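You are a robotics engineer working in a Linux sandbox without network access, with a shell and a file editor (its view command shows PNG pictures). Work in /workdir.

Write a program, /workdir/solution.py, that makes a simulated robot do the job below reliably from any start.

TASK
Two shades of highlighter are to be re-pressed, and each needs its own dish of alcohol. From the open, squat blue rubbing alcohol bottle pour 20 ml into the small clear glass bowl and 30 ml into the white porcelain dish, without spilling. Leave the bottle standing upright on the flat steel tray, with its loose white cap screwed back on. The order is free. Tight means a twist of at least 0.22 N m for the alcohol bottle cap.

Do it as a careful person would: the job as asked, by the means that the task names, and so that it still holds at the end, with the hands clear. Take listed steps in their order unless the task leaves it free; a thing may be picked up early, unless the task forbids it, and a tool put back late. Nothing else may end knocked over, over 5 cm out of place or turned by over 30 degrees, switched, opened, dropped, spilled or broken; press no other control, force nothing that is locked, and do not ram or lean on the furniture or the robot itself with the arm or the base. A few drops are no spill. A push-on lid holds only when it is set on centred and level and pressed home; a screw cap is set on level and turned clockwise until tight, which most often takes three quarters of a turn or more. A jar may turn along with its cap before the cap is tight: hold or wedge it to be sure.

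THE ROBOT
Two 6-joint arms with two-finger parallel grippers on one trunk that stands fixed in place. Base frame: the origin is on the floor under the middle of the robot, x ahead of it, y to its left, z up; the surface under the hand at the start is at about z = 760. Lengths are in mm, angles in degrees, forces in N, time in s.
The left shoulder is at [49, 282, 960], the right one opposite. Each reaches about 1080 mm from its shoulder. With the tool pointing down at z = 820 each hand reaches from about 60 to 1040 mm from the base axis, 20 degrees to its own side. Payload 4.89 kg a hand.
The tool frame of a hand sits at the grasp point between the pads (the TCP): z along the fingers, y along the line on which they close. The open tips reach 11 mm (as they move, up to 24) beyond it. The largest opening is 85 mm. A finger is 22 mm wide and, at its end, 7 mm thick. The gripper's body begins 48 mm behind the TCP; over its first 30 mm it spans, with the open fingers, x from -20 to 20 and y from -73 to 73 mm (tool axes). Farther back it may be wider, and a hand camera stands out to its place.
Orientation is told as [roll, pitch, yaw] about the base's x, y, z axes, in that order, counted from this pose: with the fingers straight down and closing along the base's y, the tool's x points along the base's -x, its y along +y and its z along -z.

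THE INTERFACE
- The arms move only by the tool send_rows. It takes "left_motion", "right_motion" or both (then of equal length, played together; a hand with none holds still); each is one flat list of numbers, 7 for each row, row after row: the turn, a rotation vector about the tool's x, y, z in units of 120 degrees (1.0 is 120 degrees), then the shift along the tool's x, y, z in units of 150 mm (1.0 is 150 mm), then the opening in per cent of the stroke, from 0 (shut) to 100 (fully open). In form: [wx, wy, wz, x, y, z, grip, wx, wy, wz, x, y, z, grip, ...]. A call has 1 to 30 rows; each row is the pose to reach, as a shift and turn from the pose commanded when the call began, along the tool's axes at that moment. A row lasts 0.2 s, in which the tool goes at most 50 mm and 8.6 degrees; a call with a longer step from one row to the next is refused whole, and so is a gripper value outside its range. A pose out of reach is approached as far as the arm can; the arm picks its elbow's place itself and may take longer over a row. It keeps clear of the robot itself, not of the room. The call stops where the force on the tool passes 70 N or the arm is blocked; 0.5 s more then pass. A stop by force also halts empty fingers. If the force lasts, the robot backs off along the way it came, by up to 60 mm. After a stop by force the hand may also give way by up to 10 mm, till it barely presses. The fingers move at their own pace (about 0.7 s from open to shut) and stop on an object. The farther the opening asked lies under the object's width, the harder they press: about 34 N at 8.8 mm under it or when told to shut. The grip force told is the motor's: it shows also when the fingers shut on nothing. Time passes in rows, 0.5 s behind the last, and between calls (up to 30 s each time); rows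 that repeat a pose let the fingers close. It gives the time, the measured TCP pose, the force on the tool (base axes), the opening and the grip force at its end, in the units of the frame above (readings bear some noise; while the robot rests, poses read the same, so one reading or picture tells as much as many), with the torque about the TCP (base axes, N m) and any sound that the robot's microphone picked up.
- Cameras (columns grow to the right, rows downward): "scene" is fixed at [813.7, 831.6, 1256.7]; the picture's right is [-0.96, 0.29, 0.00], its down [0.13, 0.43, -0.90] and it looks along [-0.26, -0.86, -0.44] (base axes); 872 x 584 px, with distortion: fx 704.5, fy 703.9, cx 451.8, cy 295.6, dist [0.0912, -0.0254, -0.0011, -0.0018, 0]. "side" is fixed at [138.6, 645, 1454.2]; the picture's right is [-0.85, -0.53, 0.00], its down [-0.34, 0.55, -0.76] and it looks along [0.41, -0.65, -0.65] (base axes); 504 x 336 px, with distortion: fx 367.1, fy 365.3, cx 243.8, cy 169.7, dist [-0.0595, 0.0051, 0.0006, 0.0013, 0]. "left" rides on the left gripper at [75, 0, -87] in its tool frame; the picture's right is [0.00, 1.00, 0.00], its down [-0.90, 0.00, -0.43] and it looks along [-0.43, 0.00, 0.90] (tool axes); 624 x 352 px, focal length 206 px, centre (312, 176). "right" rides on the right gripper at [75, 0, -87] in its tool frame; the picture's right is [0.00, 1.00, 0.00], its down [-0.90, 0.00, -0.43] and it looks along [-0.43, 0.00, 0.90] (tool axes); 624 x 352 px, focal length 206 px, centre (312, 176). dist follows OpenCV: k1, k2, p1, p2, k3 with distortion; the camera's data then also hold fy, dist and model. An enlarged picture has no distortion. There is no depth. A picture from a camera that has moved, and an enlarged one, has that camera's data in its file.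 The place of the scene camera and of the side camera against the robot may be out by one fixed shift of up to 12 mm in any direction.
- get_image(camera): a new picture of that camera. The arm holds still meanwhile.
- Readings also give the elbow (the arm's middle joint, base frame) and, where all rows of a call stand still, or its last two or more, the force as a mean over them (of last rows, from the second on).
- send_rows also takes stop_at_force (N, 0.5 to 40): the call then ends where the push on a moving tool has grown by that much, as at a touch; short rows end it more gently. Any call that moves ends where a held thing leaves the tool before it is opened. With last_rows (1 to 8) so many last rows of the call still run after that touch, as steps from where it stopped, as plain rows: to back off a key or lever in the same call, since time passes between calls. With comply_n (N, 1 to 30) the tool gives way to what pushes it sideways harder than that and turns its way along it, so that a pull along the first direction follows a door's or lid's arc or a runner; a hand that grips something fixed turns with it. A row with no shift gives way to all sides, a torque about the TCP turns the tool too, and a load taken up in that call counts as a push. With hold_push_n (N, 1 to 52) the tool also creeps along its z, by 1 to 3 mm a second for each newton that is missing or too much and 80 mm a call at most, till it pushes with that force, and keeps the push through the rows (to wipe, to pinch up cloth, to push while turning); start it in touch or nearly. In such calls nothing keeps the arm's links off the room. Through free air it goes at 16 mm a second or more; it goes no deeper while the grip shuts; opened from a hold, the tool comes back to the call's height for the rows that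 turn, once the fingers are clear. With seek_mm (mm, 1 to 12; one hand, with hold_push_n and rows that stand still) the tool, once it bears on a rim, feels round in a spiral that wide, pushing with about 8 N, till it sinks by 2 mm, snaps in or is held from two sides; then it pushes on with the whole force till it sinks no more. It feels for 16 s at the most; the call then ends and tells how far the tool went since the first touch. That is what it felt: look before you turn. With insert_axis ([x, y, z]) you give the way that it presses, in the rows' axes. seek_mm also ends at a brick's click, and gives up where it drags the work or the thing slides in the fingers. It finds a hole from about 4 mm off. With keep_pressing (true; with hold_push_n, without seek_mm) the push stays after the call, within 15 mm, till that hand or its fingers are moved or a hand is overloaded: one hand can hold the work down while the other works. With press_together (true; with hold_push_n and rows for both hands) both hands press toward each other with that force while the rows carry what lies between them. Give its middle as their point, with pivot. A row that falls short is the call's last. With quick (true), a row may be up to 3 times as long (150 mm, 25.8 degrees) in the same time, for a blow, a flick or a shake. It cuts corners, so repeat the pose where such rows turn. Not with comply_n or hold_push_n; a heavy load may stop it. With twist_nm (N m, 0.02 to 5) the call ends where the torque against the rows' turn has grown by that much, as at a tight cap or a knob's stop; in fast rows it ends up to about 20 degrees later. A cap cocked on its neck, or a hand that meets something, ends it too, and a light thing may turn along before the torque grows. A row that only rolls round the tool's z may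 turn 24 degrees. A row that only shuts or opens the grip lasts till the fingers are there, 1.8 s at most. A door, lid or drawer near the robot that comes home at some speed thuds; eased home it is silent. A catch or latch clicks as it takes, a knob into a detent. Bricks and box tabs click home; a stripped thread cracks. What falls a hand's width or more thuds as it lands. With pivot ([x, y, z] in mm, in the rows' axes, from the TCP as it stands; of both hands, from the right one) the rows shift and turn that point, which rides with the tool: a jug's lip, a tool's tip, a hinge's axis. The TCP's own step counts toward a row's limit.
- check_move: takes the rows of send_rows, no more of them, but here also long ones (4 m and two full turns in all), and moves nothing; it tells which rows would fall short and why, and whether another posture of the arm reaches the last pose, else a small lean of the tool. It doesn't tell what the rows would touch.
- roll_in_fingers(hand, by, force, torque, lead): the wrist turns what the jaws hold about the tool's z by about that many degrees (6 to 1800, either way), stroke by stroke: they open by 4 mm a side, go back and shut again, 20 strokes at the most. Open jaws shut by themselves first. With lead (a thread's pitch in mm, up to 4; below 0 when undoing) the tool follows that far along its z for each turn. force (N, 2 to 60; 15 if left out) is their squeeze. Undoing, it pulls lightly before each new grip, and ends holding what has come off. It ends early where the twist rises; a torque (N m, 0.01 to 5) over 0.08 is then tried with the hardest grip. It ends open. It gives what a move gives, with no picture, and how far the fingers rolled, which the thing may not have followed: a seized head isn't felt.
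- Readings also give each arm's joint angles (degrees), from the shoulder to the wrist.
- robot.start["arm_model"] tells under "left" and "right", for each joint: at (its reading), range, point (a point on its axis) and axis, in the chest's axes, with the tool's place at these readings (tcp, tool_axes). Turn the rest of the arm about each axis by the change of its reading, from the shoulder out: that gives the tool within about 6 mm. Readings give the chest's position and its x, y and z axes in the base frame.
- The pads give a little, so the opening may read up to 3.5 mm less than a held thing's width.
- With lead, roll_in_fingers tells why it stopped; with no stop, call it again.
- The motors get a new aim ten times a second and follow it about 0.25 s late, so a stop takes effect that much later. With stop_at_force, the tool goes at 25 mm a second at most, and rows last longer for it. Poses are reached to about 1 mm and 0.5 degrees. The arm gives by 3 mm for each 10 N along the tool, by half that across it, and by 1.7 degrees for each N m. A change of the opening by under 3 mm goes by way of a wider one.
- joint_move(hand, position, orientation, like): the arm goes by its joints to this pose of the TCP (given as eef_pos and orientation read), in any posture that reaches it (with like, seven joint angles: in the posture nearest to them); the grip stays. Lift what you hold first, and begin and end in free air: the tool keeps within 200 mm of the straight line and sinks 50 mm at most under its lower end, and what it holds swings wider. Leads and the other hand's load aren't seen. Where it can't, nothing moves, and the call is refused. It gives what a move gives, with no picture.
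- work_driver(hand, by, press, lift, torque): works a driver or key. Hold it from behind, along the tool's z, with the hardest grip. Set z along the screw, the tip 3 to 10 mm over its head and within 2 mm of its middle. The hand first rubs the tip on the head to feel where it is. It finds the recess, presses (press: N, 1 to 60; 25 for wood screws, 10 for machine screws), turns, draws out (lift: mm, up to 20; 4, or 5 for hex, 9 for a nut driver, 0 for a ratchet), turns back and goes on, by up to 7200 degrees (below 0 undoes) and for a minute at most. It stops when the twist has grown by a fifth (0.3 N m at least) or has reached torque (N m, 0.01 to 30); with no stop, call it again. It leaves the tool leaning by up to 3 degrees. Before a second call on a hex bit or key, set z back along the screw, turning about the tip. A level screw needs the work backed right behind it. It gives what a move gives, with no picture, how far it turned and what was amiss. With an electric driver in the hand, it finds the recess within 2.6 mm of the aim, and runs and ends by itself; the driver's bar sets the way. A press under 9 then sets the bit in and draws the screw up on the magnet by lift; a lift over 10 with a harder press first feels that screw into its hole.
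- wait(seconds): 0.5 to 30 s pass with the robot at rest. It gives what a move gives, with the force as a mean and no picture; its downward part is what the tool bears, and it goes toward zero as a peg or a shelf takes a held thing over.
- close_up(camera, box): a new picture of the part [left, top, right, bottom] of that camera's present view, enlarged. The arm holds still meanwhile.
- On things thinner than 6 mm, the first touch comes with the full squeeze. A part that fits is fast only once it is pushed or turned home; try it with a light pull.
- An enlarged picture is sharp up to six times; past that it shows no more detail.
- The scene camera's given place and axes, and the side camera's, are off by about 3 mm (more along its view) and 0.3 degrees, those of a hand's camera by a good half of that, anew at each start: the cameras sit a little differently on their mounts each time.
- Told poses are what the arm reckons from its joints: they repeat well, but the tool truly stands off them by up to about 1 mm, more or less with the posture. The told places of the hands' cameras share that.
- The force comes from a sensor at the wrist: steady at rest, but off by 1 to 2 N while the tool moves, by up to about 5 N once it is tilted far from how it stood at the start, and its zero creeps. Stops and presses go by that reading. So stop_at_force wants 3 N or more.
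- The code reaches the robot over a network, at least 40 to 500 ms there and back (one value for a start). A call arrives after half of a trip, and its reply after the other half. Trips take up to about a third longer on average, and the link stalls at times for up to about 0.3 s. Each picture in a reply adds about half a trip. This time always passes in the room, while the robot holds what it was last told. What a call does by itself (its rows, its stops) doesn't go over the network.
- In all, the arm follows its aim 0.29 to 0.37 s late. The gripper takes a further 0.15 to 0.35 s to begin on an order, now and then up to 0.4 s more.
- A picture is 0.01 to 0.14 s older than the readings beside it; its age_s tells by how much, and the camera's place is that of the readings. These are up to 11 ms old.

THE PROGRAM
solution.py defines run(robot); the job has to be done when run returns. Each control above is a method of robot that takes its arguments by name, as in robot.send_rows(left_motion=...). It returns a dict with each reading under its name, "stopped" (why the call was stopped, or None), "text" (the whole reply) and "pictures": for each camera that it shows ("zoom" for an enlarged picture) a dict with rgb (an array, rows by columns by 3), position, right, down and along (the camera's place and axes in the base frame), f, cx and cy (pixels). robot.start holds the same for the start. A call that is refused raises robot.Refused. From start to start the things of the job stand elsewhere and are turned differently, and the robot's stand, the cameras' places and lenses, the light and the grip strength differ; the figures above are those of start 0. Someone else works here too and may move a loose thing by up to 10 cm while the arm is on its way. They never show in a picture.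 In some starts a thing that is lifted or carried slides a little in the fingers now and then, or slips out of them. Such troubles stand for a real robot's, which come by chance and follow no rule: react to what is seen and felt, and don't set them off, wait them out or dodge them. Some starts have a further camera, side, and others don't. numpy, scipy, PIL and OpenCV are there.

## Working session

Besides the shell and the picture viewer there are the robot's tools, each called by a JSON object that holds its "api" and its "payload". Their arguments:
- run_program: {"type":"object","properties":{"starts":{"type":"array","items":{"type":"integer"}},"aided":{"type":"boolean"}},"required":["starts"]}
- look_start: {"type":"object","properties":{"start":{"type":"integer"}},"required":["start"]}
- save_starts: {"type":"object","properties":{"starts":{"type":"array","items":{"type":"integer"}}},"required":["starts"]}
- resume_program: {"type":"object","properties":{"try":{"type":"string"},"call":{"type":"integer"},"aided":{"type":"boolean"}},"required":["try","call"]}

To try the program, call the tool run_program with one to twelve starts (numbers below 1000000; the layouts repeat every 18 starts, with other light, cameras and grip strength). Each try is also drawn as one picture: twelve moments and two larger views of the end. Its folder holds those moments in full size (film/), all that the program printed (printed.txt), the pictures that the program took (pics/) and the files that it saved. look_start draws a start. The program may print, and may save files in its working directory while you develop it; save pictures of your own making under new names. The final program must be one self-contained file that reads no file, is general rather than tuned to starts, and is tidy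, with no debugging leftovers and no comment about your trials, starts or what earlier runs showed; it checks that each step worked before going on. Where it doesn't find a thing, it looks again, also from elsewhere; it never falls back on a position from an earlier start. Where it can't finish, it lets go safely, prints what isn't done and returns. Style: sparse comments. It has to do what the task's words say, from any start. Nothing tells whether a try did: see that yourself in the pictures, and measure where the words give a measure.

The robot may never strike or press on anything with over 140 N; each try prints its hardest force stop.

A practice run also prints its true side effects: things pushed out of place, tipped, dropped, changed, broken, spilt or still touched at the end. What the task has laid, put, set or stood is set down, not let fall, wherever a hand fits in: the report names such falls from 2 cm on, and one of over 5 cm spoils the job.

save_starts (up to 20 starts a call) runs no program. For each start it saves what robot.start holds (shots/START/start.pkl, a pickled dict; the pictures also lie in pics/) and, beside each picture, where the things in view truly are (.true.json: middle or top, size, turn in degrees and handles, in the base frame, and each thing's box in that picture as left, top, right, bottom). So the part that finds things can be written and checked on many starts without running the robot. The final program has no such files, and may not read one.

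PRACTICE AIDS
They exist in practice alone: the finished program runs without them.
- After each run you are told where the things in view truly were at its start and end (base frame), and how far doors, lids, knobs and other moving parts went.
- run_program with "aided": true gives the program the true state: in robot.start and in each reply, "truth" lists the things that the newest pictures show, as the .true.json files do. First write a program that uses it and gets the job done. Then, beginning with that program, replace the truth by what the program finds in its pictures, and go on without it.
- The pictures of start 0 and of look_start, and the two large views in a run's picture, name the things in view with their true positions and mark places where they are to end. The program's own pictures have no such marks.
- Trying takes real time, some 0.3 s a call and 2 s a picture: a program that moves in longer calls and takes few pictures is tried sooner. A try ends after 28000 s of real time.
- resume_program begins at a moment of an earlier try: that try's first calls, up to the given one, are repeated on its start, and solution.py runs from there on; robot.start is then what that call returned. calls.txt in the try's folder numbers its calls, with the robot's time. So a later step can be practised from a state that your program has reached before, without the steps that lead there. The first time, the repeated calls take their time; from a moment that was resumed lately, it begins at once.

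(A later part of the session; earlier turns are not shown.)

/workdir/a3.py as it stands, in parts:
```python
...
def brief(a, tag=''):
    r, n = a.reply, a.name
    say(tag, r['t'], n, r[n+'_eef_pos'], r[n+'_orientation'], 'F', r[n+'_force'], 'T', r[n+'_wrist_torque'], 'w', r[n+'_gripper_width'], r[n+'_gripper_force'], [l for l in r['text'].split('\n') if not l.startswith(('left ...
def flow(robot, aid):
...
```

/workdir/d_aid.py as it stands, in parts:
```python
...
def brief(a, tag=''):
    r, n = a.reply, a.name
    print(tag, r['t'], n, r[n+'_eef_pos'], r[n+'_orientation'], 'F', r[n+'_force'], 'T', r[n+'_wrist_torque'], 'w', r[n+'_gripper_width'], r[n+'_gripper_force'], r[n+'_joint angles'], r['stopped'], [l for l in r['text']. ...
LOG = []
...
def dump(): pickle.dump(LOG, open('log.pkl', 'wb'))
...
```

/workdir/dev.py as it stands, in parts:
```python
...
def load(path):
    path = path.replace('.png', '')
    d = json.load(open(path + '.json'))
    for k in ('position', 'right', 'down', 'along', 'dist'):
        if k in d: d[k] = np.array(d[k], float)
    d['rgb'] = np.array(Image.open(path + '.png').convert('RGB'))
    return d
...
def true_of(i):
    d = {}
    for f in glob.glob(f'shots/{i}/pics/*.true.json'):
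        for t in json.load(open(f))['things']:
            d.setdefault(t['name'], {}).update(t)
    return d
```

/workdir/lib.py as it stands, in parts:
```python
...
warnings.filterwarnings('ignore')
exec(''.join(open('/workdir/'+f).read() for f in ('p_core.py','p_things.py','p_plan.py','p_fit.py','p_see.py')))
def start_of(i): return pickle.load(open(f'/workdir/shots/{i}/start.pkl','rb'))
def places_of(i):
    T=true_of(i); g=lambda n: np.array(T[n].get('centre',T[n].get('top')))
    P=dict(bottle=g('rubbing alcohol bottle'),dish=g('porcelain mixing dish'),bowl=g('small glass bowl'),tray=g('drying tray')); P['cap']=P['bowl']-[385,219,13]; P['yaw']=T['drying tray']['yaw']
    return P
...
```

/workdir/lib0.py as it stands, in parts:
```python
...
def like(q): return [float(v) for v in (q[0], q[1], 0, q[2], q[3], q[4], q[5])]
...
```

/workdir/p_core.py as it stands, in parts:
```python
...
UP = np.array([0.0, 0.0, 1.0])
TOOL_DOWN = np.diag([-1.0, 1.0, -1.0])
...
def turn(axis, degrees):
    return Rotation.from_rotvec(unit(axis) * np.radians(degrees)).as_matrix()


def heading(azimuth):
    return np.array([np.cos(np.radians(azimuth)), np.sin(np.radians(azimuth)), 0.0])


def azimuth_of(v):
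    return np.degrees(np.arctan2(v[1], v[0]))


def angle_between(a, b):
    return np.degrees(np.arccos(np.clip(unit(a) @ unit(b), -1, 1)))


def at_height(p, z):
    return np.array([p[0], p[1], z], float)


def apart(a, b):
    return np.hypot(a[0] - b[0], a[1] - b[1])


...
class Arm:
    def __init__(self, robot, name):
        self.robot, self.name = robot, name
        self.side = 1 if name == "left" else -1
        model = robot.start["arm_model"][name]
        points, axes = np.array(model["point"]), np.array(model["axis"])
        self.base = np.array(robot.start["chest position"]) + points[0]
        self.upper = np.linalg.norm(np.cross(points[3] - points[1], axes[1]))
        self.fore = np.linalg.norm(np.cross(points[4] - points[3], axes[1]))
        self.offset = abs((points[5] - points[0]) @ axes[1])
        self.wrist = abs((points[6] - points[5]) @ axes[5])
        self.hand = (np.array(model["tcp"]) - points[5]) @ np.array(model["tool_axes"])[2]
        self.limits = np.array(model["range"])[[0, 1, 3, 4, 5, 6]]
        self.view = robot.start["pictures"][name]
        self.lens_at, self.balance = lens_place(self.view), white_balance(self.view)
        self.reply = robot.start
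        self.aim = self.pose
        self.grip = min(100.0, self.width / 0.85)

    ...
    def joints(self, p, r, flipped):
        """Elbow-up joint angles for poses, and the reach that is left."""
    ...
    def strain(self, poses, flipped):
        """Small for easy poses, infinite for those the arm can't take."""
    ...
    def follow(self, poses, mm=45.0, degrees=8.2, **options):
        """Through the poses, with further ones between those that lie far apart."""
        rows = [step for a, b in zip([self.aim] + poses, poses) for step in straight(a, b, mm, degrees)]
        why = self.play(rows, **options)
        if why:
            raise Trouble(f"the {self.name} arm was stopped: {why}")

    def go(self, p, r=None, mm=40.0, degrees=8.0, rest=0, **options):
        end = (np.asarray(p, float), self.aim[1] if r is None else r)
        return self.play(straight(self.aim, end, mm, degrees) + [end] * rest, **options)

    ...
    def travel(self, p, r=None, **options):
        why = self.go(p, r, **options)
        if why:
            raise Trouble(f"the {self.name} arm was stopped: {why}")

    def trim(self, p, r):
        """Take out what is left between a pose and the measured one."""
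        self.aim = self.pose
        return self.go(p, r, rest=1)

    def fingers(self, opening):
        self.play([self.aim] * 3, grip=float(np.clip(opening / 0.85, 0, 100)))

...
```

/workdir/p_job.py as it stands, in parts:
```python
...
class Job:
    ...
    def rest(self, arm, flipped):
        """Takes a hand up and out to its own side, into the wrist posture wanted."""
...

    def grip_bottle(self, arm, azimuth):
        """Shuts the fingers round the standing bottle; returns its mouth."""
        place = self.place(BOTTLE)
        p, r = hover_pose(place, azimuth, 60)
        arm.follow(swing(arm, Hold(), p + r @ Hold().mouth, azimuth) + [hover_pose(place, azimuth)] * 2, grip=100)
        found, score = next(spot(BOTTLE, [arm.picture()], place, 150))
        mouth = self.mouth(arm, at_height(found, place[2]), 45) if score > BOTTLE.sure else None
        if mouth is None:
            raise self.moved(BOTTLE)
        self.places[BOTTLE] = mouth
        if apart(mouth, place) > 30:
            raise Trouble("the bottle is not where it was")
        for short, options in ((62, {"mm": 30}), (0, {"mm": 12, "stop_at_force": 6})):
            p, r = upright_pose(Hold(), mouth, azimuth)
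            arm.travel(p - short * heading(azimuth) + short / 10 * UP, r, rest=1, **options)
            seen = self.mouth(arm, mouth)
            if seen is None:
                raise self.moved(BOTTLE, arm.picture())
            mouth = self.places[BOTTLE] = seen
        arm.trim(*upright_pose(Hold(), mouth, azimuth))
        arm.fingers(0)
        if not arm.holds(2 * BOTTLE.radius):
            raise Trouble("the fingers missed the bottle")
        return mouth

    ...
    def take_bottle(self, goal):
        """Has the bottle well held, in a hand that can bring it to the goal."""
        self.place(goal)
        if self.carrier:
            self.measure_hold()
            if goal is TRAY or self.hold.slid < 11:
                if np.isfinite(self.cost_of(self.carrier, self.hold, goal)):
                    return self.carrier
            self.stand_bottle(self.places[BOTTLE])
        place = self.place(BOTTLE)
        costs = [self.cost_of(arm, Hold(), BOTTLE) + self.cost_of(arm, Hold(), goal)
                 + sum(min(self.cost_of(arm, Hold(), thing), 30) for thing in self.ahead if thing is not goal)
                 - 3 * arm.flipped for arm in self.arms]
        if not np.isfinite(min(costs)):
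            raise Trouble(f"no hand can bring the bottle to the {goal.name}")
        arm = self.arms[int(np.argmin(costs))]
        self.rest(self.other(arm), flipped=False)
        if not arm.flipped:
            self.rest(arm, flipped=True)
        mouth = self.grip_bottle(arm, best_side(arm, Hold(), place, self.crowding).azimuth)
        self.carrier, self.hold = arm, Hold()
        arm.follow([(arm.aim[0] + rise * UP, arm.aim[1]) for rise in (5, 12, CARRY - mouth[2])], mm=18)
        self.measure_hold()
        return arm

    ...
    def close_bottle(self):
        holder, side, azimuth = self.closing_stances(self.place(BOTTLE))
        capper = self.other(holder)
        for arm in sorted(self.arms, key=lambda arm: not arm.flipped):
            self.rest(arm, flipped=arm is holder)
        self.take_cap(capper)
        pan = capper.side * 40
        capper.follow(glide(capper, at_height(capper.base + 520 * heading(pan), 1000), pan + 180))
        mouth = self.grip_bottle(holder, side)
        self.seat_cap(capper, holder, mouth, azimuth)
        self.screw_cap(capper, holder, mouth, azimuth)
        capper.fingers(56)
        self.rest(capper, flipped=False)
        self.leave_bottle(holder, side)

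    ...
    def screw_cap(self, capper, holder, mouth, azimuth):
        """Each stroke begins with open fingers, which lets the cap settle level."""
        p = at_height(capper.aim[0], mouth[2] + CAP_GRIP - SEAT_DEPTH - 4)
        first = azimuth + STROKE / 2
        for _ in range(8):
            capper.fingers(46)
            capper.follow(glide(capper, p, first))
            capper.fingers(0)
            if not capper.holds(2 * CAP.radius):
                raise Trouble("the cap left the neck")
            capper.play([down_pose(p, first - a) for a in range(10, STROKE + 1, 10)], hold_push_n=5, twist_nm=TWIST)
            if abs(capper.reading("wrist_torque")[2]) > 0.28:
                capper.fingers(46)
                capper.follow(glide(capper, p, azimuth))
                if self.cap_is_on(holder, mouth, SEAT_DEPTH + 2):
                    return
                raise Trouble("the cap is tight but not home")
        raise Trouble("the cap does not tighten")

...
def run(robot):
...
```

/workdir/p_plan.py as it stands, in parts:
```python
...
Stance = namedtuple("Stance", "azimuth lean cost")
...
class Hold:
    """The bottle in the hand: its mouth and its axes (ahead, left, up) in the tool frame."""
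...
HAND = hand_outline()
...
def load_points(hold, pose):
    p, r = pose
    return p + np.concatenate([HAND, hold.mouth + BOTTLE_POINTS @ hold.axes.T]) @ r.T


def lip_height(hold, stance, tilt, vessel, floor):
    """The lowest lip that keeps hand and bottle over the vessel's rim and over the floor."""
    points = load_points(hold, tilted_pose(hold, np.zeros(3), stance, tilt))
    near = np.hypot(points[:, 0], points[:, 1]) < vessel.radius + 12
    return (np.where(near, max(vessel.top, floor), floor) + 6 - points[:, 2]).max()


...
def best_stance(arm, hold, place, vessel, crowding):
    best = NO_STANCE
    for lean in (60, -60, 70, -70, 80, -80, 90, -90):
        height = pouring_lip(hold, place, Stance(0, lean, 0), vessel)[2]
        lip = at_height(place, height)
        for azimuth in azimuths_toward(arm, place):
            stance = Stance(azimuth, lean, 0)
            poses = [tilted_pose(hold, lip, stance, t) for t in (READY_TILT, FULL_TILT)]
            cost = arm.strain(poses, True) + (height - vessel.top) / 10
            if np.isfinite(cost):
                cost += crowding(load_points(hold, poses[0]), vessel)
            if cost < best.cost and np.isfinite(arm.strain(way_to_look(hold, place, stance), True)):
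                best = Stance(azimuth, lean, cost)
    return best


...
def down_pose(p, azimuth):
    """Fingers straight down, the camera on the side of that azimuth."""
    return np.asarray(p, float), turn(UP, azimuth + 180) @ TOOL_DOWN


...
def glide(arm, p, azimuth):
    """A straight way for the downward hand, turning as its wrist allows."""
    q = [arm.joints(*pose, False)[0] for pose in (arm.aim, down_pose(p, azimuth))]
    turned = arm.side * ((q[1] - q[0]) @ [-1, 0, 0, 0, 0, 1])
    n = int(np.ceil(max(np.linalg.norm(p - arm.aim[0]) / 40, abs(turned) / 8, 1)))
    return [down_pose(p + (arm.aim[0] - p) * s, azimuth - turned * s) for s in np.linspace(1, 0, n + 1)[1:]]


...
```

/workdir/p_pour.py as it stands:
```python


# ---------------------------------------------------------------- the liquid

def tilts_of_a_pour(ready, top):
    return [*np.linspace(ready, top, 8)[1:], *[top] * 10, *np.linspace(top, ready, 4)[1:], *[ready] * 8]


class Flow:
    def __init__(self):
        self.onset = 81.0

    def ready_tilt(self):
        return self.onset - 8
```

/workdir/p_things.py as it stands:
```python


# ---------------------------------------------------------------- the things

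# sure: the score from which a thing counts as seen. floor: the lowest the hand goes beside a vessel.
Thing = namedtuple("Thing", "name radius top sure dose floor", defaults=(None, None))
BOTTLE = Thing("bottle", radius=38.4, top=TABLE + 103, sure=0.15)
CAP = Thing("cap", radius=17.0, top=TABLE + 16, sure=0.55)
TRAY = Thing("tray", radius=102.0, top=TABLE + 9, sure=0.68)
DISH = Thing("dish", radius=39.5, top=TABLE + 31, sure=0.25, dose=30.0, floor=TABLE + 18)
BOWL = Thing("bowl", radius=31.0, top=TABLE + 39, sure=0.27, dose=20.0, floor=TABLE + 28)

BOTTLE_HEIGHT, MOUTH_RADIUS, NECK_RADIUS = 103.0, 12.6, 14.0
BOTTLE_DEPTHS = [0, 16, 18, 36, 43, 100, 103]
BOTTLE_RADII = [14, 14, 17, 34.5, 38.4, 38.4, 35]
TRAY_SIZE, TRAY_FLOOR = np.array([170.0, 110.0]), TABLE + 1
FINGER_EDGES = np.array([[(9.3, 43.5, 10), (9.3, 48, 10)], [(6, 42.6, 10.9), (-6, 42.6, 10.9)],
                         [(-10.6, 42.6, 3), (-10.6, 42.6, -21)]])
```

```bash
cd /workdir && cat > mock.py <<'EOF'
"""kinematic mock: python3 mock.py [layouts] ; MOVE=thing to shift one thing by up to 100 mm"""
import sys,os; from dev import *
import warnings,time; warnings.filterwarnings('ignore')
exec(''.join(open('/workdir/'+f).read() for f in ('p_core.py','p_things.py','p_plan.py','p_fit.py','p_see.py','p_pour.py','p_job.py')))
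def places_of(i):
    T=true_of(i); g=lambda n: np.array(T[n].get('centre',T[n].get('top')))
    P=dict(bottle=g('rubbing alcohol bottle'),dish=g('porcelain mixing dish'),bowl=g('small glass bowl'),tray=g('drying tray')); P['cap']=P['bowl']-[385,219,13]; P['tamper']=P['cap']+[290,-225,0]; P['pot']=P['bowl']+[-17,61,0]; P['lid']=P['cap']+[428,-245,0]
    return P
SIZE=dict(bottle=(38.4,863),dish=(40,791),bowl=(31,799),cap=(17,776),tamper=(22,818),pot=(15,786),lid=(36,818))
def segdist(a,b,c,d):
    s=np.linspace(0,1,12)[:,None]; return np.linalg.norm((a+(b-a)*s)[:,None]-(c+(d-c)*s)[None],axis=2).min()
class Mock:
    class Refused(Exception): pass
    def __init__(s,i,P):
        s.start=pickle.load(open(f'shots/{i}/start.pkl','rb')); s.P=P; s.r=dict(s.start); s.t=0; s.bad={}; s.held={}; s.strokes=0; s.gap=1e9; s.trace=[]
        s.k={n:Arm(s,n) for n in('left','right')}; s.aim={n:s.k[n].pose for n in s.k}; s.fl={n:False for n in s.k}; s.w={n:85. for n in s.k}; s.q={n:s.k[n].joints(*s.aim[n],False)[0] for n in s.k}; s.capped=False
    def warn(s,k,v): s.bad.setdefault(k,(round(s.t),v))
    def links(s,n):
        a=s.k[n]; p,r=s.aim[n]; q=np.radians(s.q[n]); ah=heading(-a.side*s.q[n][0]); el=a.base+a.upper*(np.sin(q[1])*ah+np.cos(q[1])*UP); kn=el+a.fore*(np.sin(q[1]+q[2])*ah+np.cos(q[1]+q[2])*UP)
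        return [a.base,el,kn,p-a.hand*r[:,2],p-130*r[:,2]]
    def put(s,n,p,r,jump=False):
        a=s.k[n]; q,spare=a.joints(p,r,s.fl[n])
        if spare<0: s.warn('reach',(n,p))
        if (q<a.limits[:,0]).any() or (q>a.limits[:,1]).any(): s.warn('limit',(n,q))
        if not jump and np.abs(q-s.q[n]).max()>30: s.warn('jump',(n,q,s.q[n]))
        if abs(abs(q[4])-90)>75: s.warn('singular',(n,q))
        s.q[n]=q; s.aim[n]=(p,r)
        pts=p+HAND*[1,0.75 if s.w[n]<62 else 1,1]@r.T
        if s.held.get(n)=='bottle':
            pts=load_points(Hold(),(p,r)); s.P['bottle']=p+r@Hold().mouth
        if s.held.get(n)=='cap': s.P['cap']=p.copy()
        if pts[:,2].min()<759: s.warn('table',(n,p))
        for k,(rad,top) in SIZE.items():
            if k in s.held.values() or (k=='cap' and s.capped): continue
            if k in('bottle','cap') and apart(p,s.P[k])<70 and (k=='cap' or s.fl[n]) : continue
            if k=='bottle' and apart(p,s.P[k])<5: continue
            if ((np.hypot(*(pts-s.P[k])[:,:2].T)<rad+2)&(pts[:,2]<top+2)).any(): s.warn('hit '+k,(n,p))
        A,B=s.links('left'),s.links('right'); g=min(segdist(a,b,c,d) for a,b in zip(A,A[1:]) for c,d in zip(B,B[1:]))
        if g<s.gap: s.gap,s.gapt=g,s.t
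    def reply(s,stopped=None):
        for n in s.k:
            p,r=s.aim[n]; s.r[n+'_eef_pos']=p; s.r[n+'_orientation']=Rotation.from_matrix(r@TOOL_DOWN).as_euler('xyz',degrees=True); s.r[n+'_gripper_width']=s.w[n]; s.r[n+'_joint angles']=np.insert(s.q[n],2,0)
            s.r[n+'_wrist_torque']=[0,0,.4 if stopped=='twist' else 0]
        return dict(s.r,stopped=stopped,text='',t=s.t)
    def send_rows(s,left_motion=None,right_motion=None,**o):
        n='left' if left_motion else 'right'; rows=np.reshape(left_motion or right_motion,(-1,7)); P0,R0=s.aim[n]; assert len(rows)<=30
        s.t+=.8
        for row in rows:
            p,r=P0+R0@row[3:6]*150,R0@Rotation.from_rotvec(row[:3]*120,degrees=True).as_matrix(); p0,r0=s.aim[n]; d=Rotation.from_matrix(r0.T@r).as_rotvec(degrees=True); s.t+=.2
            roll=np.hypot(d[0],d[1])<.01 and np.linalg.norm(p-p0)<.01
            if np.linalg.norm(p-p0)>50 or np.linalg.norm(d)>(24 if roll else 8.6): s.warn('refused',(n,p-p0,d))
            s.put(n,p,r); w=row[6]*.85
            if w<10 and n not in s.held:
                s.held[n]='bottle' if s.fl[n] else 'cap'
            if w>10 and n in s.held: s.capped|=s.held[n]=='cap' and p[2]>860; del s.held[n]
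            s.w[n]={'bottle':74,'cap':33}[s.held[n]] if n in s.held else w
            if 'stop_at_force' in o and s.held.get(n)=='bottle' and s.P['bottle'][2]<864.5: return s.reply('force')
            if 'stop_at_force' in o and s.held.get(n)=='cap' and p[2]<883 and p[2]>800: return s.reply('force')
        if 'twist_nm' in o:
            s.strokes+=1
            if s.strokes==3: return s.reply('twist')
        return s.reply()
    def joint_move(s,hand,position,orientation,like):
        s.fl[hand]=like[5]<0; s.t+=5; s.put(hand,np.array(position),Rotation.from_euler('xyz',orientation,degrees=True).as_matrix()@TOOL_DOWN,True); return s.reply()
    def get_image(s,camera): s.cam=camera; return dict(pictures={camera:s.start['pictures'][camera]})
    def close_up(s,camera,box): s.cam=camera; return dict(pictures={'zoom':s.start['pictures'][camera]})
def spot(thing,pics,near=None,reach=125):
    if near is not None and M.pending and M.pending[0]==thing.name: M.P[thing.name]=M.P[thing.name]+M.pending[1]; M.pending=None
    p=at_height(M.P[thing.name],thing.top)
    while True: yield (p,1.) if near is None or apart(p,near)<reach else (near,0.)
def fit_mouth(pic,c,ax,level=False): return (c,ax,1.) if 'bottle' in M.held.values() else (at_height(M.P['bottle'],c[2]),UP,1.)
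def fit_rim(pic,v,p): return p,1.
def covered_depth(*a): return 12
def on_tray(pic,p): return apart(p,M.P['tray'])<20
def off_table(pics,area,z): return 1.*((np.hypot(area.x-M.P['tamper'][0],area.y-M.P['tamper'][1])<16)|((abs(area.x-M.P['bowl'][0]+97)<135)&(abs(area.y-M.P['bowl'][1])<180)))
Job.volume=lambda s,v: 0
def nt(s,v,vol):
    s.n=getattr(s,'n',0)+1; return None if s.n%3==0 else (88 if v is DISH else 93)
Job.next_tilt=nt
for name in ('fill','grip_bottle','seat_cap','stand_bottle'):
    def wrap(f,name=name):
        def g(s,*a):
            M.trace.append({'fill':lambda:f'{a[0].name}:{s.carrier.name[0]}{a[1].azimuth:.0f}/{a[1].lean}/{a[1].cost:.1f}','grip_bottle':lambda:f'grip:{a[0].name[0]}{a[1]:.0f}','seat_cap':lambda:f'cap:{a[0].name[0]}{a[3]:.0f}','stand_bottle':lambda:'stand'}[name]()); return f(s,*a)
        return g
    setattr(Job,name,wrap(getattr(Job,name)))
rng=np.random.default_rng(int(os.environ.get('SEED',0)))
for i in [int(a) for a in sys.argv[1:]] or range(18):
    P=places_of(i); M=Mock(i,P); M.pending=None; t0=time.time(); k=os.environ.get('MOVE')
    if k:
        for _ in range(99):
            d=heading(rng.uniform(0,360))*rng.uniform(60,100); q=P[k]+d
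            if all(apart(q,P[o])>SIZE.get(k,(90,))[0]+SIZE.get(o,(90,))[0]+20 for o in P if o!=k) and q[0]>P['cap'][0]-100: break
        if k=='tray': M.P[k]=q
        else: M.pending=(k,d)
    print(i,end=' '); run(M); print(' '.join(M.trace),f't={M.t:.0f} gap {M.gap:.0f}@{M.gapt:.0f} cpu {time.time()-t0:.0f}',M.bad or '')
EOF
python3 mock.py 2>&1 | cut -c1-330
```

```text
0 grip:l-29 dish:l-89/-60/5.3 bowl:l-47/-60/9.3 stand grip:r55 cap:l235 t=242 gap 210@200 cpu 1 
1 grip:l-12 dish:l-62/-80/6.9 bowl:l-41/-70/9.5 stand grip:r61 cap:l241 t=243 gap 210@192 cpu 1 
2 grip:l-22 dish:l-84/-60/5.4 bowl:l-41/-70/9.5 stand grip:r65 cap:l245 t=243 gap 210@200 cpu 1 
3 grip:l-27 dish:l-83/-60/5.3 bowl:l-41/-70/9.5 stand grip:r44 cap:l224 t=242 gap 210@192 cpu 1 
4 grip:l-39 dish:l-90/-60/5.3 bowl:l-53/-60/9.4 stand grip:r49 cap:l49 t=242 gap 210@191 cpu 1 
5 grip:r23 dish:r-9/60/7.0 bowl:r65/60/9.4 stand grip:r54 cap:l234 t=238 gap 210@191 cpu 1 
6 grip:r21 dish:r-2/60/7.0 bowl:r55/70/9.5 stand grip:r61 cap:l241 t=239 gap 210@188 cpu 1 
7 grip:r41 dish:r-26/-60/5.7 bowl:r57/70/9.6 stand grip:r67 cap:l247 t=240 gap 210@189 cpu 1 
8 grip:r15 dish:r-50/-60/5.3 bowl:r51/70/9.5 stand grip:r38 cap:l38 t=238 gap 210@191 cpu 1 
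9 grip:l-25 dish:l-91/-70/6.3 bowl:l-59/-60/9.3 stand grip:r24 cap:l24 t=256 gap 180@223 cpu 1 
10 grip:r18 dish:r23/60/5.3 bowl:r53/70/9.7 stand grip:r58 cap:l238 t=241 gap 210@190 cpu 1 
11 grip:l-19 dish:l9/60/5.3 bowl:l-38/-70/9.5 stand grip:r50 cap:l230 t=241 gap 210@190 cpu 1 
12 grip:r37 dish:r-47/-60/5.3 bowl:r48/70/10.1 stand grip:r53 cap:l233 t=238 gap 210@191 cpu 1 
13 grip:r-24 dish:r-48/-60/5.3 bowl:r60/60/9.4 stand grip:r51 cap:l51 t=233 gap 210@204 cpu 1 
14 grip:r17 dish:r36/60/5.3 bowl:r24/90/11.7 stand grip:r32 cap:l212 t=233 gap 210@184 cpu 1 
15 grip:l-31 dish:l-92/-60/5.7 bowl:l-44/-70/9.6 stand grip:r66 cap:l246 t=245 gap 210@193 cpu 1 
16 grip:l-29 dish:l-77/-70/6.4 bowl:l-41/-70/9.5 stand grip:r65 cap:l245 t=243 gap 210@191 cpu 1 
17 grip:r22 dish:r-53/-60/5.7 bowl:r67/60/9.4 stand grip:r62 cap:l242 t=241 gap 210@194 cpu 1 
```

```bash
cd /workdir && sed -i "s/for f in ('p_core.py','p_things.py','p_plan.py','p_fit.py','p_see.py')/for f in ('p_core.py','p_things.py','p_plan.py','p_fit.py','p_see.py','p_pour.py')/" lib.py && python3 -c "
from lib import *
for v in (DISH,BOWL):
    for lean in (50,60,70,80,90): print(v.name,lean,[round(lip_height(Hold(),Stance(0,lean,0),t,v,v.floor)-v.top) for t in (73,80,85,90,95)])
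"
python3 - <<'EOF'
s=open('/workdir/p_plan.py').read()
s=s.replace('''            cost = arm.strain(poses, True) + (height - vessel.top) / 10
''','''            # With the pads one over the other, a bottle that turns between them keeps its tilt.
            cost = arm.strain(poses, True) + (height - vessel.top) / 10 + 10 * np.cos(np.radians(lean))
''')
open('/workdir/p_plan.py','w').write(s)
EOF
python3 mock.py 2>&1 | cut -c1-230
```

```text
dish 50 [50, 45, 41, 32, 28]
dish 60 [53, 48, 44, 40, 28]
dish 70 [58, 49, 45, 41, 35]
dish 80 [65, 62, 59, 56, 41]
dish 90 [73, 71, 68, 64, 59]
bowl 50 [50, 39, 35, 30, 27]
bowl 60 [53, 39, 36, 30, 27]
bowl 70 [54, 47, 41, 38, 35]
bowl 80 [65, 54, 50, 46, 43]
bowl 90 [71, 69, 66, 55, 53]
0 grip:l-29 dish:l-57/-90/7.3 bowl:l-15/-90/11.2 stand grip:r55 cap:l235 t=241 gap 210@199 cpu 1 
1 grip:l-12 dish:l-54/-90/7.6 bowl:l-17/-90/11.2 stand grip:r61 cap:l241 t=242 gap 210@191 cpu 1 
2 grip:l-22 dish:l-52/-90/7.4 bowl:l-17/-90/11.2 stand grip:r65 cap:l245 t=242 gap 210@200 cpu 1 
3 grip:l-27 dish:l-51/-90/7.3 bowl:l-17/-90/11.2 stand grip:r44 cap:l224 t=241 gap 210@191 cpu 1 
4 grip:l-39 dish:l-58/-90/7.3 bowl:l-21/-90/11.2 stand grip:r49 cap:l49 t=241 gap 210@190 cpu 1 
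5 grip:l-24 dish:l-67/-90/7.3 bowl:l-27/-90/11.2 stand grip:r54 cap:l234 t=244 gap 210@194 cpu 1 
6 grip:r21 dish:r-10/-90/9.2 bowl:r31/90/11.2 stand grip:r61 cap:l241 t=238 gap 210@188 cpu 1 
7 grip:r41 dish:r-26/-90/8.1 bowl:r33/90/11.2 stand grip:r67 cap:l247 t=240 gap 210@195 cpu 1 
8 grip:r15 dish:r-26/-90/7.3 bowl:r27/90/11.2 stand grip:r38 cap:l38 t=238 gap 210@190 cpu 1 
9 grip:l-25 dish:l-67/-90/7.5 bowl:l-27/-90/11.2 stand grip:r24 cap:l204 t=251 gap 180@201 cpu 1 
10 grip:r18 dish:r-1/90/7.3 bowl:r29/90/11.3 stand grip:r58 cap:l238 t=240 gap 210@196 cpu 1 
11 grip:l-19 dish:l-15/90/7.3 bowl:l-14/-90/11.2 stand grip:r50 cap:l230 t=240 gap 210@198 cpu 1 
12 grip:r37 dish:r-31/-90/7.4 bowl:r32/90/11.3 stand grip:r53 cap:l233 t=238 gap 210@200 cpu 1 
13 grip:l-53 dish:l-58/-90/7.5 bowl:l-28/-90/11.2 stand grip:r51 cap:l51 t=245 gap 210@204 cpu 1 
14 grip:r17 dish:r-12/-90/7.3 bowl:r24/90/11.7 stand grip:r32 cap:l212 t=232 gap 210@183 cpu 1 
15 grip:l-31 dish:l-60/-90/7.4 bowl:l-20/-90/11.2 stand grip:r66 cap:l246 t=245 gap 210@193 cpu 1 
16 grip:l-29 dish:l-53/-90/7.5 bowl:l-17/-90/11.2 stand grip:r65 cap:l245 t=243 gap 210@191 cpu 1 
17 grip:r22 dish:r-53/-90/8.1 bowl:r35/90/11.2 stand grip:r62 cap:l242 t=240 gap 210@193 cpu 1 
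```

```bash
cd /workdir && sed -i 's/+ 10 \* np.cos(np.radians(lean))/+ 7 * np.cos(np.radians(lean))/' p_plan.py && sed -i 's/dose=30.0, floor=TABLE + 18/dose=30.0, floor=TABLE + 8/; s/dose=20.0, floor=TABLE + 28/dose=20.0, floor=TABLE + 27/' p_things.py && python3 mock.py 2>&1 | cut -c1-200 && cat > d_log.py <<'EOF'


# dev logging: pictures with truth -> log.pkl, events -> notes.txt
import pickle, sys, traceback
LOG, NOTES, TRUTH, NOW = [], [], {}, {'t': 0}
NAMES = {'rubbing alcohol bottle': 'bottle', 'porcelain mixing dish': 'dish', 'small glass bowl': 'bowl', 'drying tray': 'tray', 'alcohol bottle cap': 'cap'}
np.set_printoptions(precision=1, suppress=True, linewidth=200)
def say(*a): NOTES.append('%6.1f ' % NOW['t'] + ' '.join(('%.2f' % x if isinstance(x, (float, np.floating)) else str(x)) for x in a))
def note(r):
    NOW['t'] = r.get('t', NOW['t']); NOW['fresh'] = []
    for t in r.get('truth', []):
        if 'centre' in t and t['name'] in NAMES:
            k = NAMES[t['name']]; old = TRUTH.get(k); TRUTH[k] = dict(t); NOW['fresh'].append(k)
            if old and k != 'bottle' and apart(old['centre'], t['centre']) > 3 and t['centre'][2] < 800 and old['centre'][2] < 800: say('TRUTH moved', k, old['centre'], t['centre'])
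    return r
class Spy:
    def __init__(s, robot): s.robot = robot; note(robot.start)
    def __getattr__(s, k): return getattr(s.robot, k)
    def get_image(s, **k): return note(s.robot.get_image(**k))
    def close_up(s, **k): return note(s.robot.close_up(**k))
    def joint_move(s, **k): r = note(s.robot.joint_move(**k)); say('joint_move', k['hand'], r[k['hand'] + '_joint angles']); return r
    def send_rows(s, **k):
        r = note(s.robot.send_rows(**k)); n = 'left' if 'left_motion' in k else 'right'
        odd = [l[:230] for l in r['text'].split('\n') if not l.startswith(('left_', 'right_', 'chest', 't:')) and 'allow' not in l and l.strip()]
        if odd or len(k) > 1 or r[n + '_gripper_width'] != NOW.get(n, 0) and abs(r[n + '_gripper_width'] - NOW.get(n, 0)) > .5:
            say(n, [x for x in k if 'motion' not in x], r[n + '_eef_pos'], r[n + '_orientation'], 'F', r[n + '_force'], 'Tz', r[n + '_wrist_torque'][2], 'w', r[n + '_gripper_width'], r[n + '_gripper_force'], odd or '')
        NOW[n] = r[n + '_gripper_width']
        return r
def _pictured(f):
    def g(arm, *a, **k):
        pic = f(arm, *a, **k); fr = sys._getframe(1)
        LOG.append(dict(tag=fr.f_code.co_name + ('' if a else ' wide'), by=fr.f_back.f_code.co_name, pic=dict(pic, rgb=np.clip(pic['rgb'] + .5, 0, 255).astype(np.uint8)), pose=arm.pose, arm=arm.name, t=NOW['t'], truth={k: dict(v) for k, v in TRUTH.items()}, fresh=list(NOW['fresh']), args=a))
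        return pic
    return g
Arm.picture, Arm.close_up = _pictured(Arm.picture), _pictured(Arm.close_up)
def true_at(k): return np.array(TRUTH[k]['centre']) if k in TRUTH else np.zeros(3)
_spot, _fit_mouth, _fit_rim, _covered, _on_tray = spot, fit_mouth, fit_rim, covered_depth, on_tray
def spot(thing, pics, near=None, reach=125.0):
    for p, s in _spot(thing, pics, near, reach):
        say('#%d' % (len(LOG) - 1), 'spot', thing.name, (p - true_at(thing.name))[:2], s); yield p, s
def fit_mouth(pic, c, ax, *a):
    m, axis, sh = _fit_mouth(pic, c, ax, *a); say('#%d' % (len(LOG) - 1), 'mouth', m - 51.5 * axis - true_at('bottle'), 'tilt', angle_between(axis, UP), TRUTH.get('bottle', {}).get('tilt'), 'share', sh, 'at', m); return m, axis, sh
def fit_rim(pic, v, p):
    c, sh = _fit_rim(pic, v, p); say('   rim', v.name, (c - true_at(v.name))[:2], sh); return c, sh
def covered_depth(pic, m):
    d = _covered(pic, m); say('#%d' % (len(LOG) - 1), 'covered', d, 'cap', true_at('cap') - m); return d
def on_tray(pic, p):
    d = _on_tray(pic, p); say('#%d' % (len(LOG) - 1), 'on tray', d, true_at('bottle') - true_at('tray')); return d
def _told(name, after=None):
    f = getattr(Job, name)
    def g(job, *a):
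        say('>', name, *[getattr(x, 'name', x) for x in a])
        try: r = f(job, *a)
        except Exception as e: say('!', name, repr(e)[:300]); raise
        if after: say('  ', after(job, r))
        return r
    setattr(Job, name, g)
for _n in ('survey', 'grip_bottle', 'stand_bottle', 'pour', 'fill', 'take_cap', 'seat_cap', 'screw_cap', 'recover', 'close_bottle'): _told(_n)
_measure = Job.measure_hold
def measure_hold(job):
    _measure(job); NOTES[-1] += ' HOLD pitch %.1f slid %s' % (job.hold.pitch, job.hold.mouth - job.hold.plain); LOG[-1]['hold'] = (job.hold.pitch, job.hold.mouth)
Job.measure_hold = measure_hold
_init = Job.__init__
def _keep_job(job, robot): NOW['job'] = job; _init(job, robot)
Job.__init__ = _keep_job
_run = run
def after_run(job): pass
def run(robot):
    try:
        _run(Spy(robot)); after_run(NOW['job'])
    except Exception: print(traceback.format_exc()[-700:])
    finally:
        pickle.dump(LOG, open('log.pkl', 'wb')); open('notes.txt', 'w').write('\n'.join(NOTES))
EOF
cat > d_cal.py <<'EOF'


def volume(job, v):
    pic = job.carrier.close_up(job.places[v], v.radius + 7); LOG[-1].update(vessel=v.name, place=job.places[v], tops=list(job.__dict__.setdefault('tops', [])))
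    return 0
def next_tilt(job, v, vol):
    if 'rng' not in job.__dict__: job.rng = np.random.default_rng(int(abs(job.arms[0].robot.start['left_eef_pos'][0] * 10 + job.arms[0].robot.start['right_eef_pos'][1] * 1000)))
    n = sum(1 for k, _ in job.tops if k == v.name)
    if n >= (4 if v is DISH else 3): return None
    top = 83.5 + job.rng.uniform(0, 2.5) if not job.tops else job.tops[-1][1] + (job.rng.uniform(0.8, 2.8) if n == 0 else job.rng.uniform(0, 1.9))
    job.tops.append((v.name, top)); job.flow.onset = top - 1; say('TOP', v.name, top)
    return top
Job.volume, Job.next_tilt = volume, next_tilt
def after_run(job):
    layout = int(true_at('tray')[0] + 0.5)
    v = DISH if job.rng.uniform() < 0.5 else BOWL
    p = true_at(v.name); print('dump', v.name, [round(t, 1) for _, t in job.tops])
    arm = min(job.arms, key=lambda a: apart(a.base, p)); job.rest(arm, False)
    az = azimuth_of(p - arm.base) + 180
    arm.follow(glide(arm, at_height(p, 1000), az) + [down_pose(at_height(p, 900) + 10 * heading(az), az)] * 2, grip=100)
    arm.close_up(at_height(p, v.top), v.radius + 7); LOG[-1].update(vessel=v.name, place=at_height(p, v.top), tops=list(job.tops)); p = true_at(v.name)
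    arm.travel(at_height(p, 830)); arm.trim(*down_pose(at_height(p, 830), az)); arm.go(at_height(p, v.top - 3), mm=8, stop_at_force=10, rest=1); arm.fingers(0)
    arm.travel(at_height(p, 1000), mm=15)
    pan = arm.side * -25; q = at_height(arm.base + 680 * heading(pan), 1000); arm.follow(glide(arm, q, pan + 180), mm=25)
    r = arm.aim[1]; arm.follow([(q, turn(heading(pan + 90), -a) @ r) for a in [*range(5, 121, 5)] + [120] * 20])
    arm.close_up(q, 45, arm.aim[1][:, 2])
EOF
./mk.sh p_core.py p_things.py p_plan.py p_fit.py p_see.py p_pour.py p_job.py d_log.py d_cal.py
```

```text
0 grip:l-29 dish:l-57/-90/7.3 bowl:l-15/-90/11.2 stand grip:r55 cap:l235 t=241 gap 210@199 cpu 1 
1 grip:l-12 dish:l-54/-90/7.6 bowl:l-17/-90/11.2 stand grip:r61 cap:l241 t=242 gap 210@191 cpu 1 
2 grip:l-22 dish:l-52/-90/7.4 bowl:l-17/-90/11.2 stand grip:r65 cap:l245 t=242 gap 210@200 cpu 1 
3 grip:l-27 dish:l-51/-90/7.3 bowl:l-17/-90/11.2 stand grip:r44 cap:l224 t=241 gap 210@191 cpu 1 
4 grip:l-39 dish:l-58/-90/7.3 bowl:l-21/-90/11.2 stand grip:r49 cap:l49 t=241 gap 210@190 cpu 1 
5 grip:l-24 dish:l-67/-90/7.3 bowl:l-27/-90/11.2 stand grip:r54 cap:l234 t=244 gap 210@194 cpu 1 
6 grip:r21 dish:r-10/-90/9.2 bowl:r31/90/11.2 stand grip:r61 cap:l241 t=238 gap 210@188 cpu 1 
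7 grip:r41 dish:r-26/-90/8.1 bowl:r33/90/11.2 stand grip:r67 cap:l247 t=240 gap 210@195 cpu 1 
8 grip:r15 dish:r-26/-90/7.3 bowl:r27/90/11.2 stand grip:r38 cap:l38 t=238 gap 210@190 cpu 1 
9 grip:l-25 dish:l-67/-90/7.5 bowl:l-27/-90/11.2 stand grip:r24 cap:l204 t=251 gap 180@201 cpu 1 
10 grip:r18 dish:r-1/90/7.3 bowl:r29/90/11.3 stand grip:r58 cap:l238 t=240 gap 210@196 cpu 1 
11 grip:l-19 dish:l-15/90/7.3 bowl:l-14/-90/11.2 stand grip:r50 cap:l230 t=240 gap 210@198 cpu 1 
12 grip:r37 dish:r-31/-90/7.4 bowl:r32/90/11.3 stand grip:r53 cap:l233 t=238 gap 210@200 cpu 1 
13 grip:l-53 dish:l-58/-90/7.5 bowl:l-28/-90/11.2 stand grip:r51 cap:l51 t=245 gap 210@204 cpu 1 
14 grip:r17 dish:r-12/-90/7.3 bowl:r24/90/11.7 stand grip:r32 cap:l212 t=232 gap 210@183 cpu 1 
15 grip:l-31 dish:l-60/-90/7.4 bowl:l-20/-90/11.2 stand grip:r66 cap:l246 t=245 gap 210@193 cpu 1 
16 grip:l-29 dish:l-53/-90/7.5 bowl:l-17/-90/11.2 stand grip:r65 cap:l245 t=243 gap 210@191 cpu 1 
17 grip:r22 dish:r-53/-90/8.1 bowl:r35/90/11.2 stand grip:r62 cap:l242 t=240 gap 210@193 cpu 1 
1296 solution.py
```

{"api": "run_program", "payload": {"starts": [38,44], "aided": true}}

```text
start 38: the program ran to its end; ended at 318 s after 166 calls; force stops 0; side effects: mixing dish tipped; spilled 44 ml or g; mixing dish was pushed out of place; mixing dish is still touched; something was spilt; picture: runs/014_start38/film.png
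truly, at the start (base frame, mm): rubbing alcohol bottle middle [557.0, 29.0, 811.0], turned -72.0 degrees; small glass bowl middle [945.0, 149.0, 781.0], turned -90.0 degrees; porcelain mixing dish middle [617.0, -284.0, 775.0], turned -124.0 degrees; drying tray top [597.0, 420.0, 761.0], turned 62.0 degrees; lipstick cap middle [835.0, 235.0, 775.0], turned 86.0 degrees; silicone applicator brush middle [842.0, 269.0, 769.0], turned 0.0 degrees; drying tray middle [597.0, 420.0, 764.0], turned 62.0 degrees; makeup spatula middle [836.0, 285.0, 767.0], turned -1.0 degrees; lipstick middle [869.0, 232.0, 775.0], turned 86.0 degrees; peach highlighter pan middle [792.0, 104.0, 771.0], turned -87.0 degrees; alcohol bottle cap middle [560.0, -70.0, 768.0], turned -90.0 degrees; ribbed hand towel middle [848.0, 150.0, 763.0], its own corners [[705.0, 323.0, 763.0], [715.0, -26.0, 763.0], [974.0, -38.0, 763.0], [970.0, 333.0, 763.0]], 100% lying open; copper highlighter pan middle [823.0, 106.0, 771.0], turned -87.0 degrees; highlighter palette middle [838.0, 107.0, 770.0], turned -87.0 degrees; bronze highlighter pan middle [853.0, 108.0, 771.0], turned -87.0 degrees; pigment pot lid middle [928.0, 210.0, 781.0], turned -90.0 degrees
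truly, at the end (base frame, mm): rubbing alcohol bottle middle [597.0, 422.0, 813.0], turned -19.0 degrees; small glass bowl middle [945.0, 149.0, 781.0], turned -90.0 degrees; porcelain mixing dish middle [688.0, -127.0, 1007.0], turned -46.0 degrees; drying tray top [597.0, 420.0, 761.0], turned 62.0 degrees; paper towel middle [823.0, -155.0, 761.0], its own corners [[802.0, -77.0, 760.0], [747.0, -183.0, 760.0], [845.0, -233.0, 760.0], [899.0, -127.0, 761.0]], 100% lying open; sticky note middle [816.0, 34.0, 773.0], its own corners [[778.0, 69.0, 774.0], [781.0, -4.0, 772.0], [854.0, -1.0, 772.0], [851.0, 73.0, 774.0]], 100% lying open; pan tamper middle [850.0, -295.0, 789.0], turned -75.0 degrees; palette lid middle [841.0, 42.0, 770.0], turned to 180.0 degrees (shut 0.0, open 180.0); sticky note middle [868.0, 37.0, 773.0], its own corners [[829.0, 71.0, 774.0], [833.0, -2.0, 772.0], [907.0, 3.0, 772.0], [902.0, 76.0, 775.0]], 100% lying open; peach highlighter pan middle [792.0, 104.0, 771.0], turned -87.0 degrees; copper highlighter pan middle [823.0, 106.0, 771.0], turned -87.0 degrees; highlighter palette middle [838.0, 107.0, 770.0], turned -87.0 degrees; bronze highlighter pan middle [853.0, 108.0, 771.0], turned -87.0 degrees; cut gift card middle [948.0, -1.0, 766.0], turned 52.0 degrees; compact lid middle [980.0, -225.0, 771.0], turned to -0.0 degrees (shut 0.0, open 110.0); champagne highlighter pan middle [883.0, 109.0, 771.0], turned -87.0 degrees
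truly, parts that move: palette lid turns from 0 (shut) to 180 (open) degrees: 180 at the start, 180 to 180 on the way, 180 at the end; compact lid turns from 0 (shut) to 110 (open) degrees: -0 at the start, -0 to -0 on the way, -0 at the end; compact lid turns from 0 (shut) to 110 (open) degrees: -0 at the start, -0 to -0 on the way, -0 at the end; compact lid turns from 0 (shut) to 110 (open) degrees: -0 at the start, -0 to -0 on the way, -0 at the end; dial turns from 0 (shut) to 355 (open) degrees: 0 at the start, 0 to 0 on the way, 0 at the end; compact lid turns from 0 (shut) to 110 (open) degrees: 110 at the start, 110 to 110 on the way, 110 at the end; desk fan vanes turns from 0 (shut) to 180 (open) degrees: 0 at the start, 0 to 0 on the way, 0 at the end; digital scale tare button slides from 0 (shut) to 2 (open) mm: -0 at the start, -0 to -0 on the way, -0 at the end
dump dish [85.6, 86.9, 88.4, 89.9, 91.4, 92.6, 94.4]
Traceback (most recent call last):
  File "solution.py", line 1267, in run
    _run(Spy(robot)); after_run(NOW['job'])
                      ~~~~~~~~~^^^^^^^^^^^^
  File "solution.py", line 1295, in after_run
    r = arm.aim[1]; arm.follow([(q, turn(heading(pan + 90), -a) @ r) for a in [*range(5, 121, 5)] + [120] * 20])
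                    ~~~~~~~~~~^^^^^^^^^^^^^^^^^^^^^^^^^^^^^^^^^^^^^^^^^^^^^^^^^^^^^^^^^^^^^^^^^^^^^^^^^^^^^^^^^^
  File "solution.py", line 172, in follow
    raise Trouble(f"the {self.name} arm was stopped: {why}")
<run_path>.Trouble: the right arm was stopped: out of reach

start 44: the program ran to its end; ended at 417 s after 191 calls; force stops 0; side effects: none; picture: runs/014_start44/film.png
truly, at the start (base frame, mm): rubbing alcohol bottle middle [591.0, -99.0, 811.0], turned 13.0 degrees; small glass bowl middle [895.0, -1.0, 781.0], turned -90.0 degrees; porcelain mixing dish middle [628.0, -443.0, 775.0], turned -20.0 degrees; drying tray top [516.0, 59.0, 761.0], turned 87.0 degrees; drying tray middle [516.0, 59.0, 764.0], turned 87.0 degrees; alcohol bottle cap middle [510.0, -220.0, 768.0], turned -90.0 degrees; lipstick cap middle [785.0, 85.0, 775.0], turned 86.0 degrees; silicone applicator brush middle [792.0, 119.0, 769.0], turned 0.0 degrees; makeup spatula middle [785.0, 135.0, 767.0], turned -1.0 degrees; lipstick middle [819.0, 82.0, 775.0], turned 86.0 degrees; peach highlighter pan middle [742.0, -46.0, 771.0], turned -87.0 degrees; ribbed hand towel middle [798.0, 0.0, 763.0], its own corners [[655.0, 173.0, 763.0], [665.0, -176.0, 763.0], [924.0, -188.0, 763.0], [920.0, 183.0, 763.0]], 100% lying open; copper highlighter pan middle [773.0, -44.0, 771.0], turned -87.0 degrees; highlighter palette middle [788.0, -43.0, 770.0], turned -87.0 degrees; face cloth middle [810.0, 335.0, 773.0], its own corners [[673.0, 475.0, 768.0], [677.0, 211.0, 767.0], [943.0, 213.0, 775.0], [940.0, 459.0, 775.0]], 100% lying open; bronze highlighter pan middle [803.0, -42.0, 771.0], turned -87.0 degrees
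truly, at the end (base frame, mm): rubbing alcohol bottle middle [516.0, 61.0, 813.0], turned 28.0 degrees; small glass bowl middle [895.0, -1.0, 781.0], turned -90.0 degrees; porcelain mixing dish middle [628.0, -443.0, 775.0], turned -20.0 degrees; drying tray top [516.0, 59.0, 761.0], turned 87.0 degrees; champagne highlighter pan middle [833.0, -41.0, 771.0], turned -87.0 degrees; sticky note middle [818.0, -113.0, 773.0], its own corners [[779.0, -79.0, 774.0], [783.0, -152.0, 772.0], [857.0, -147.0, 772.0], [852.0, -74.0, 775.0]], 100% lying open; bronze highlighter pan middle [803.0, -42.0, 771.0], turned -87.0 degrees; highlighter palette middle [788.0, -43.0, 770.0], turned -87.0 degrees; palette lid middle [791.0, -108.0, 770.0], turned to 180.0 degrees (shut 0.0, open 180.0); copper highlighter pan middle [773.0, -44.0, 771.0], turned -87.0 degrees; pigment pot lid middle [878.0, 60.0, 781.0], turned -90.0 degrees; sticky note middle [766.0, -116.0, 773.0], its own corners [[728.0, -81.0, 774.0], [731.0, -154.0, 772.0], [804.0, -151.0, 772.0], [801.0, -77.0, 774.0]], 100% lying open; ribbed hand towel middle [798.0, 0.0, 763.0], its own corners [[655.0, 173.0, 763.0], [665.0, -176.0, 763.0], [924.0, -188.0, 763.0], [920.0, 183.0, 763.0]], 100% lying open; cut gift card middle [898.0, -151.0, 766.0], turned 52.0 degrees; small pigment pot middle [878.0, 60.0, 774.0], turned -90.0 degrees; peach highlighter pan middle [742.0, -46.0, 771.0], turned -87.0 degrees
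truly, parts that move: palette lid turns from 0 (shut) to 180 (open) degrees: 180 at the start, 180 to 180 on the way, 180 at the end; compact lid turns from 0 (shut) to 110 (open) degrees: -0 at the start, -0 to -0 on the way, -0 at the end; compact lid turns from 0 (shut) to 110 (open) degrees: -0 at the start, -0 to -0 on the way, -0 at the end; compact lid turns from 0 (shut) to 110 (open) degrees: 110 at the start, 110 to 110 on the way, 110 at the end; compact lid turns from 0 (shut) to 110 (open) degrees: -0 at the start, -0 to -0 on the way, -0 at the end; digital scale tare button slides from 0 (shut) to 2 (open) mm: -0 at the start, -0 to -0 on the way, -0 at the end
Trying again: the bottle is not where it was
dump bowl [85.5, 85.9, 87.1, 87.9, 90.0, 91.7, 93.0]
Traceback (most recent call last):
  File "solution.py", line 1267, in run
    _run(Spy(robot)); after_run(NOW['job'])
                      ~~~~~~~~~^^^^^^^^^^^^
  File "solution.py", line 1290, in after_run
    arm.follow(glide(arm, at_height(p, 1000), az) + [down_pose(at_height(p, 900) + 10 * heading(az), az)] * 2, grip=100)
    ~~~~~~~~~~^^^^^^^^^^^^^^^^^^^^^^^^^^^^^^^^^^^^^^^^^^^^^^^^^^^^^^^^^^^^^^^^^^^^^^^^^^^^^^^^^^^^^^^^^^^^^^^^^^^^^^^^^^
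  File "solution.py", line 172, in follow
    raise Trouble(f"the {self.name} arm was stopped: {why}")
<run_path>.Trouble: the right arm was stopped: out of reach
```

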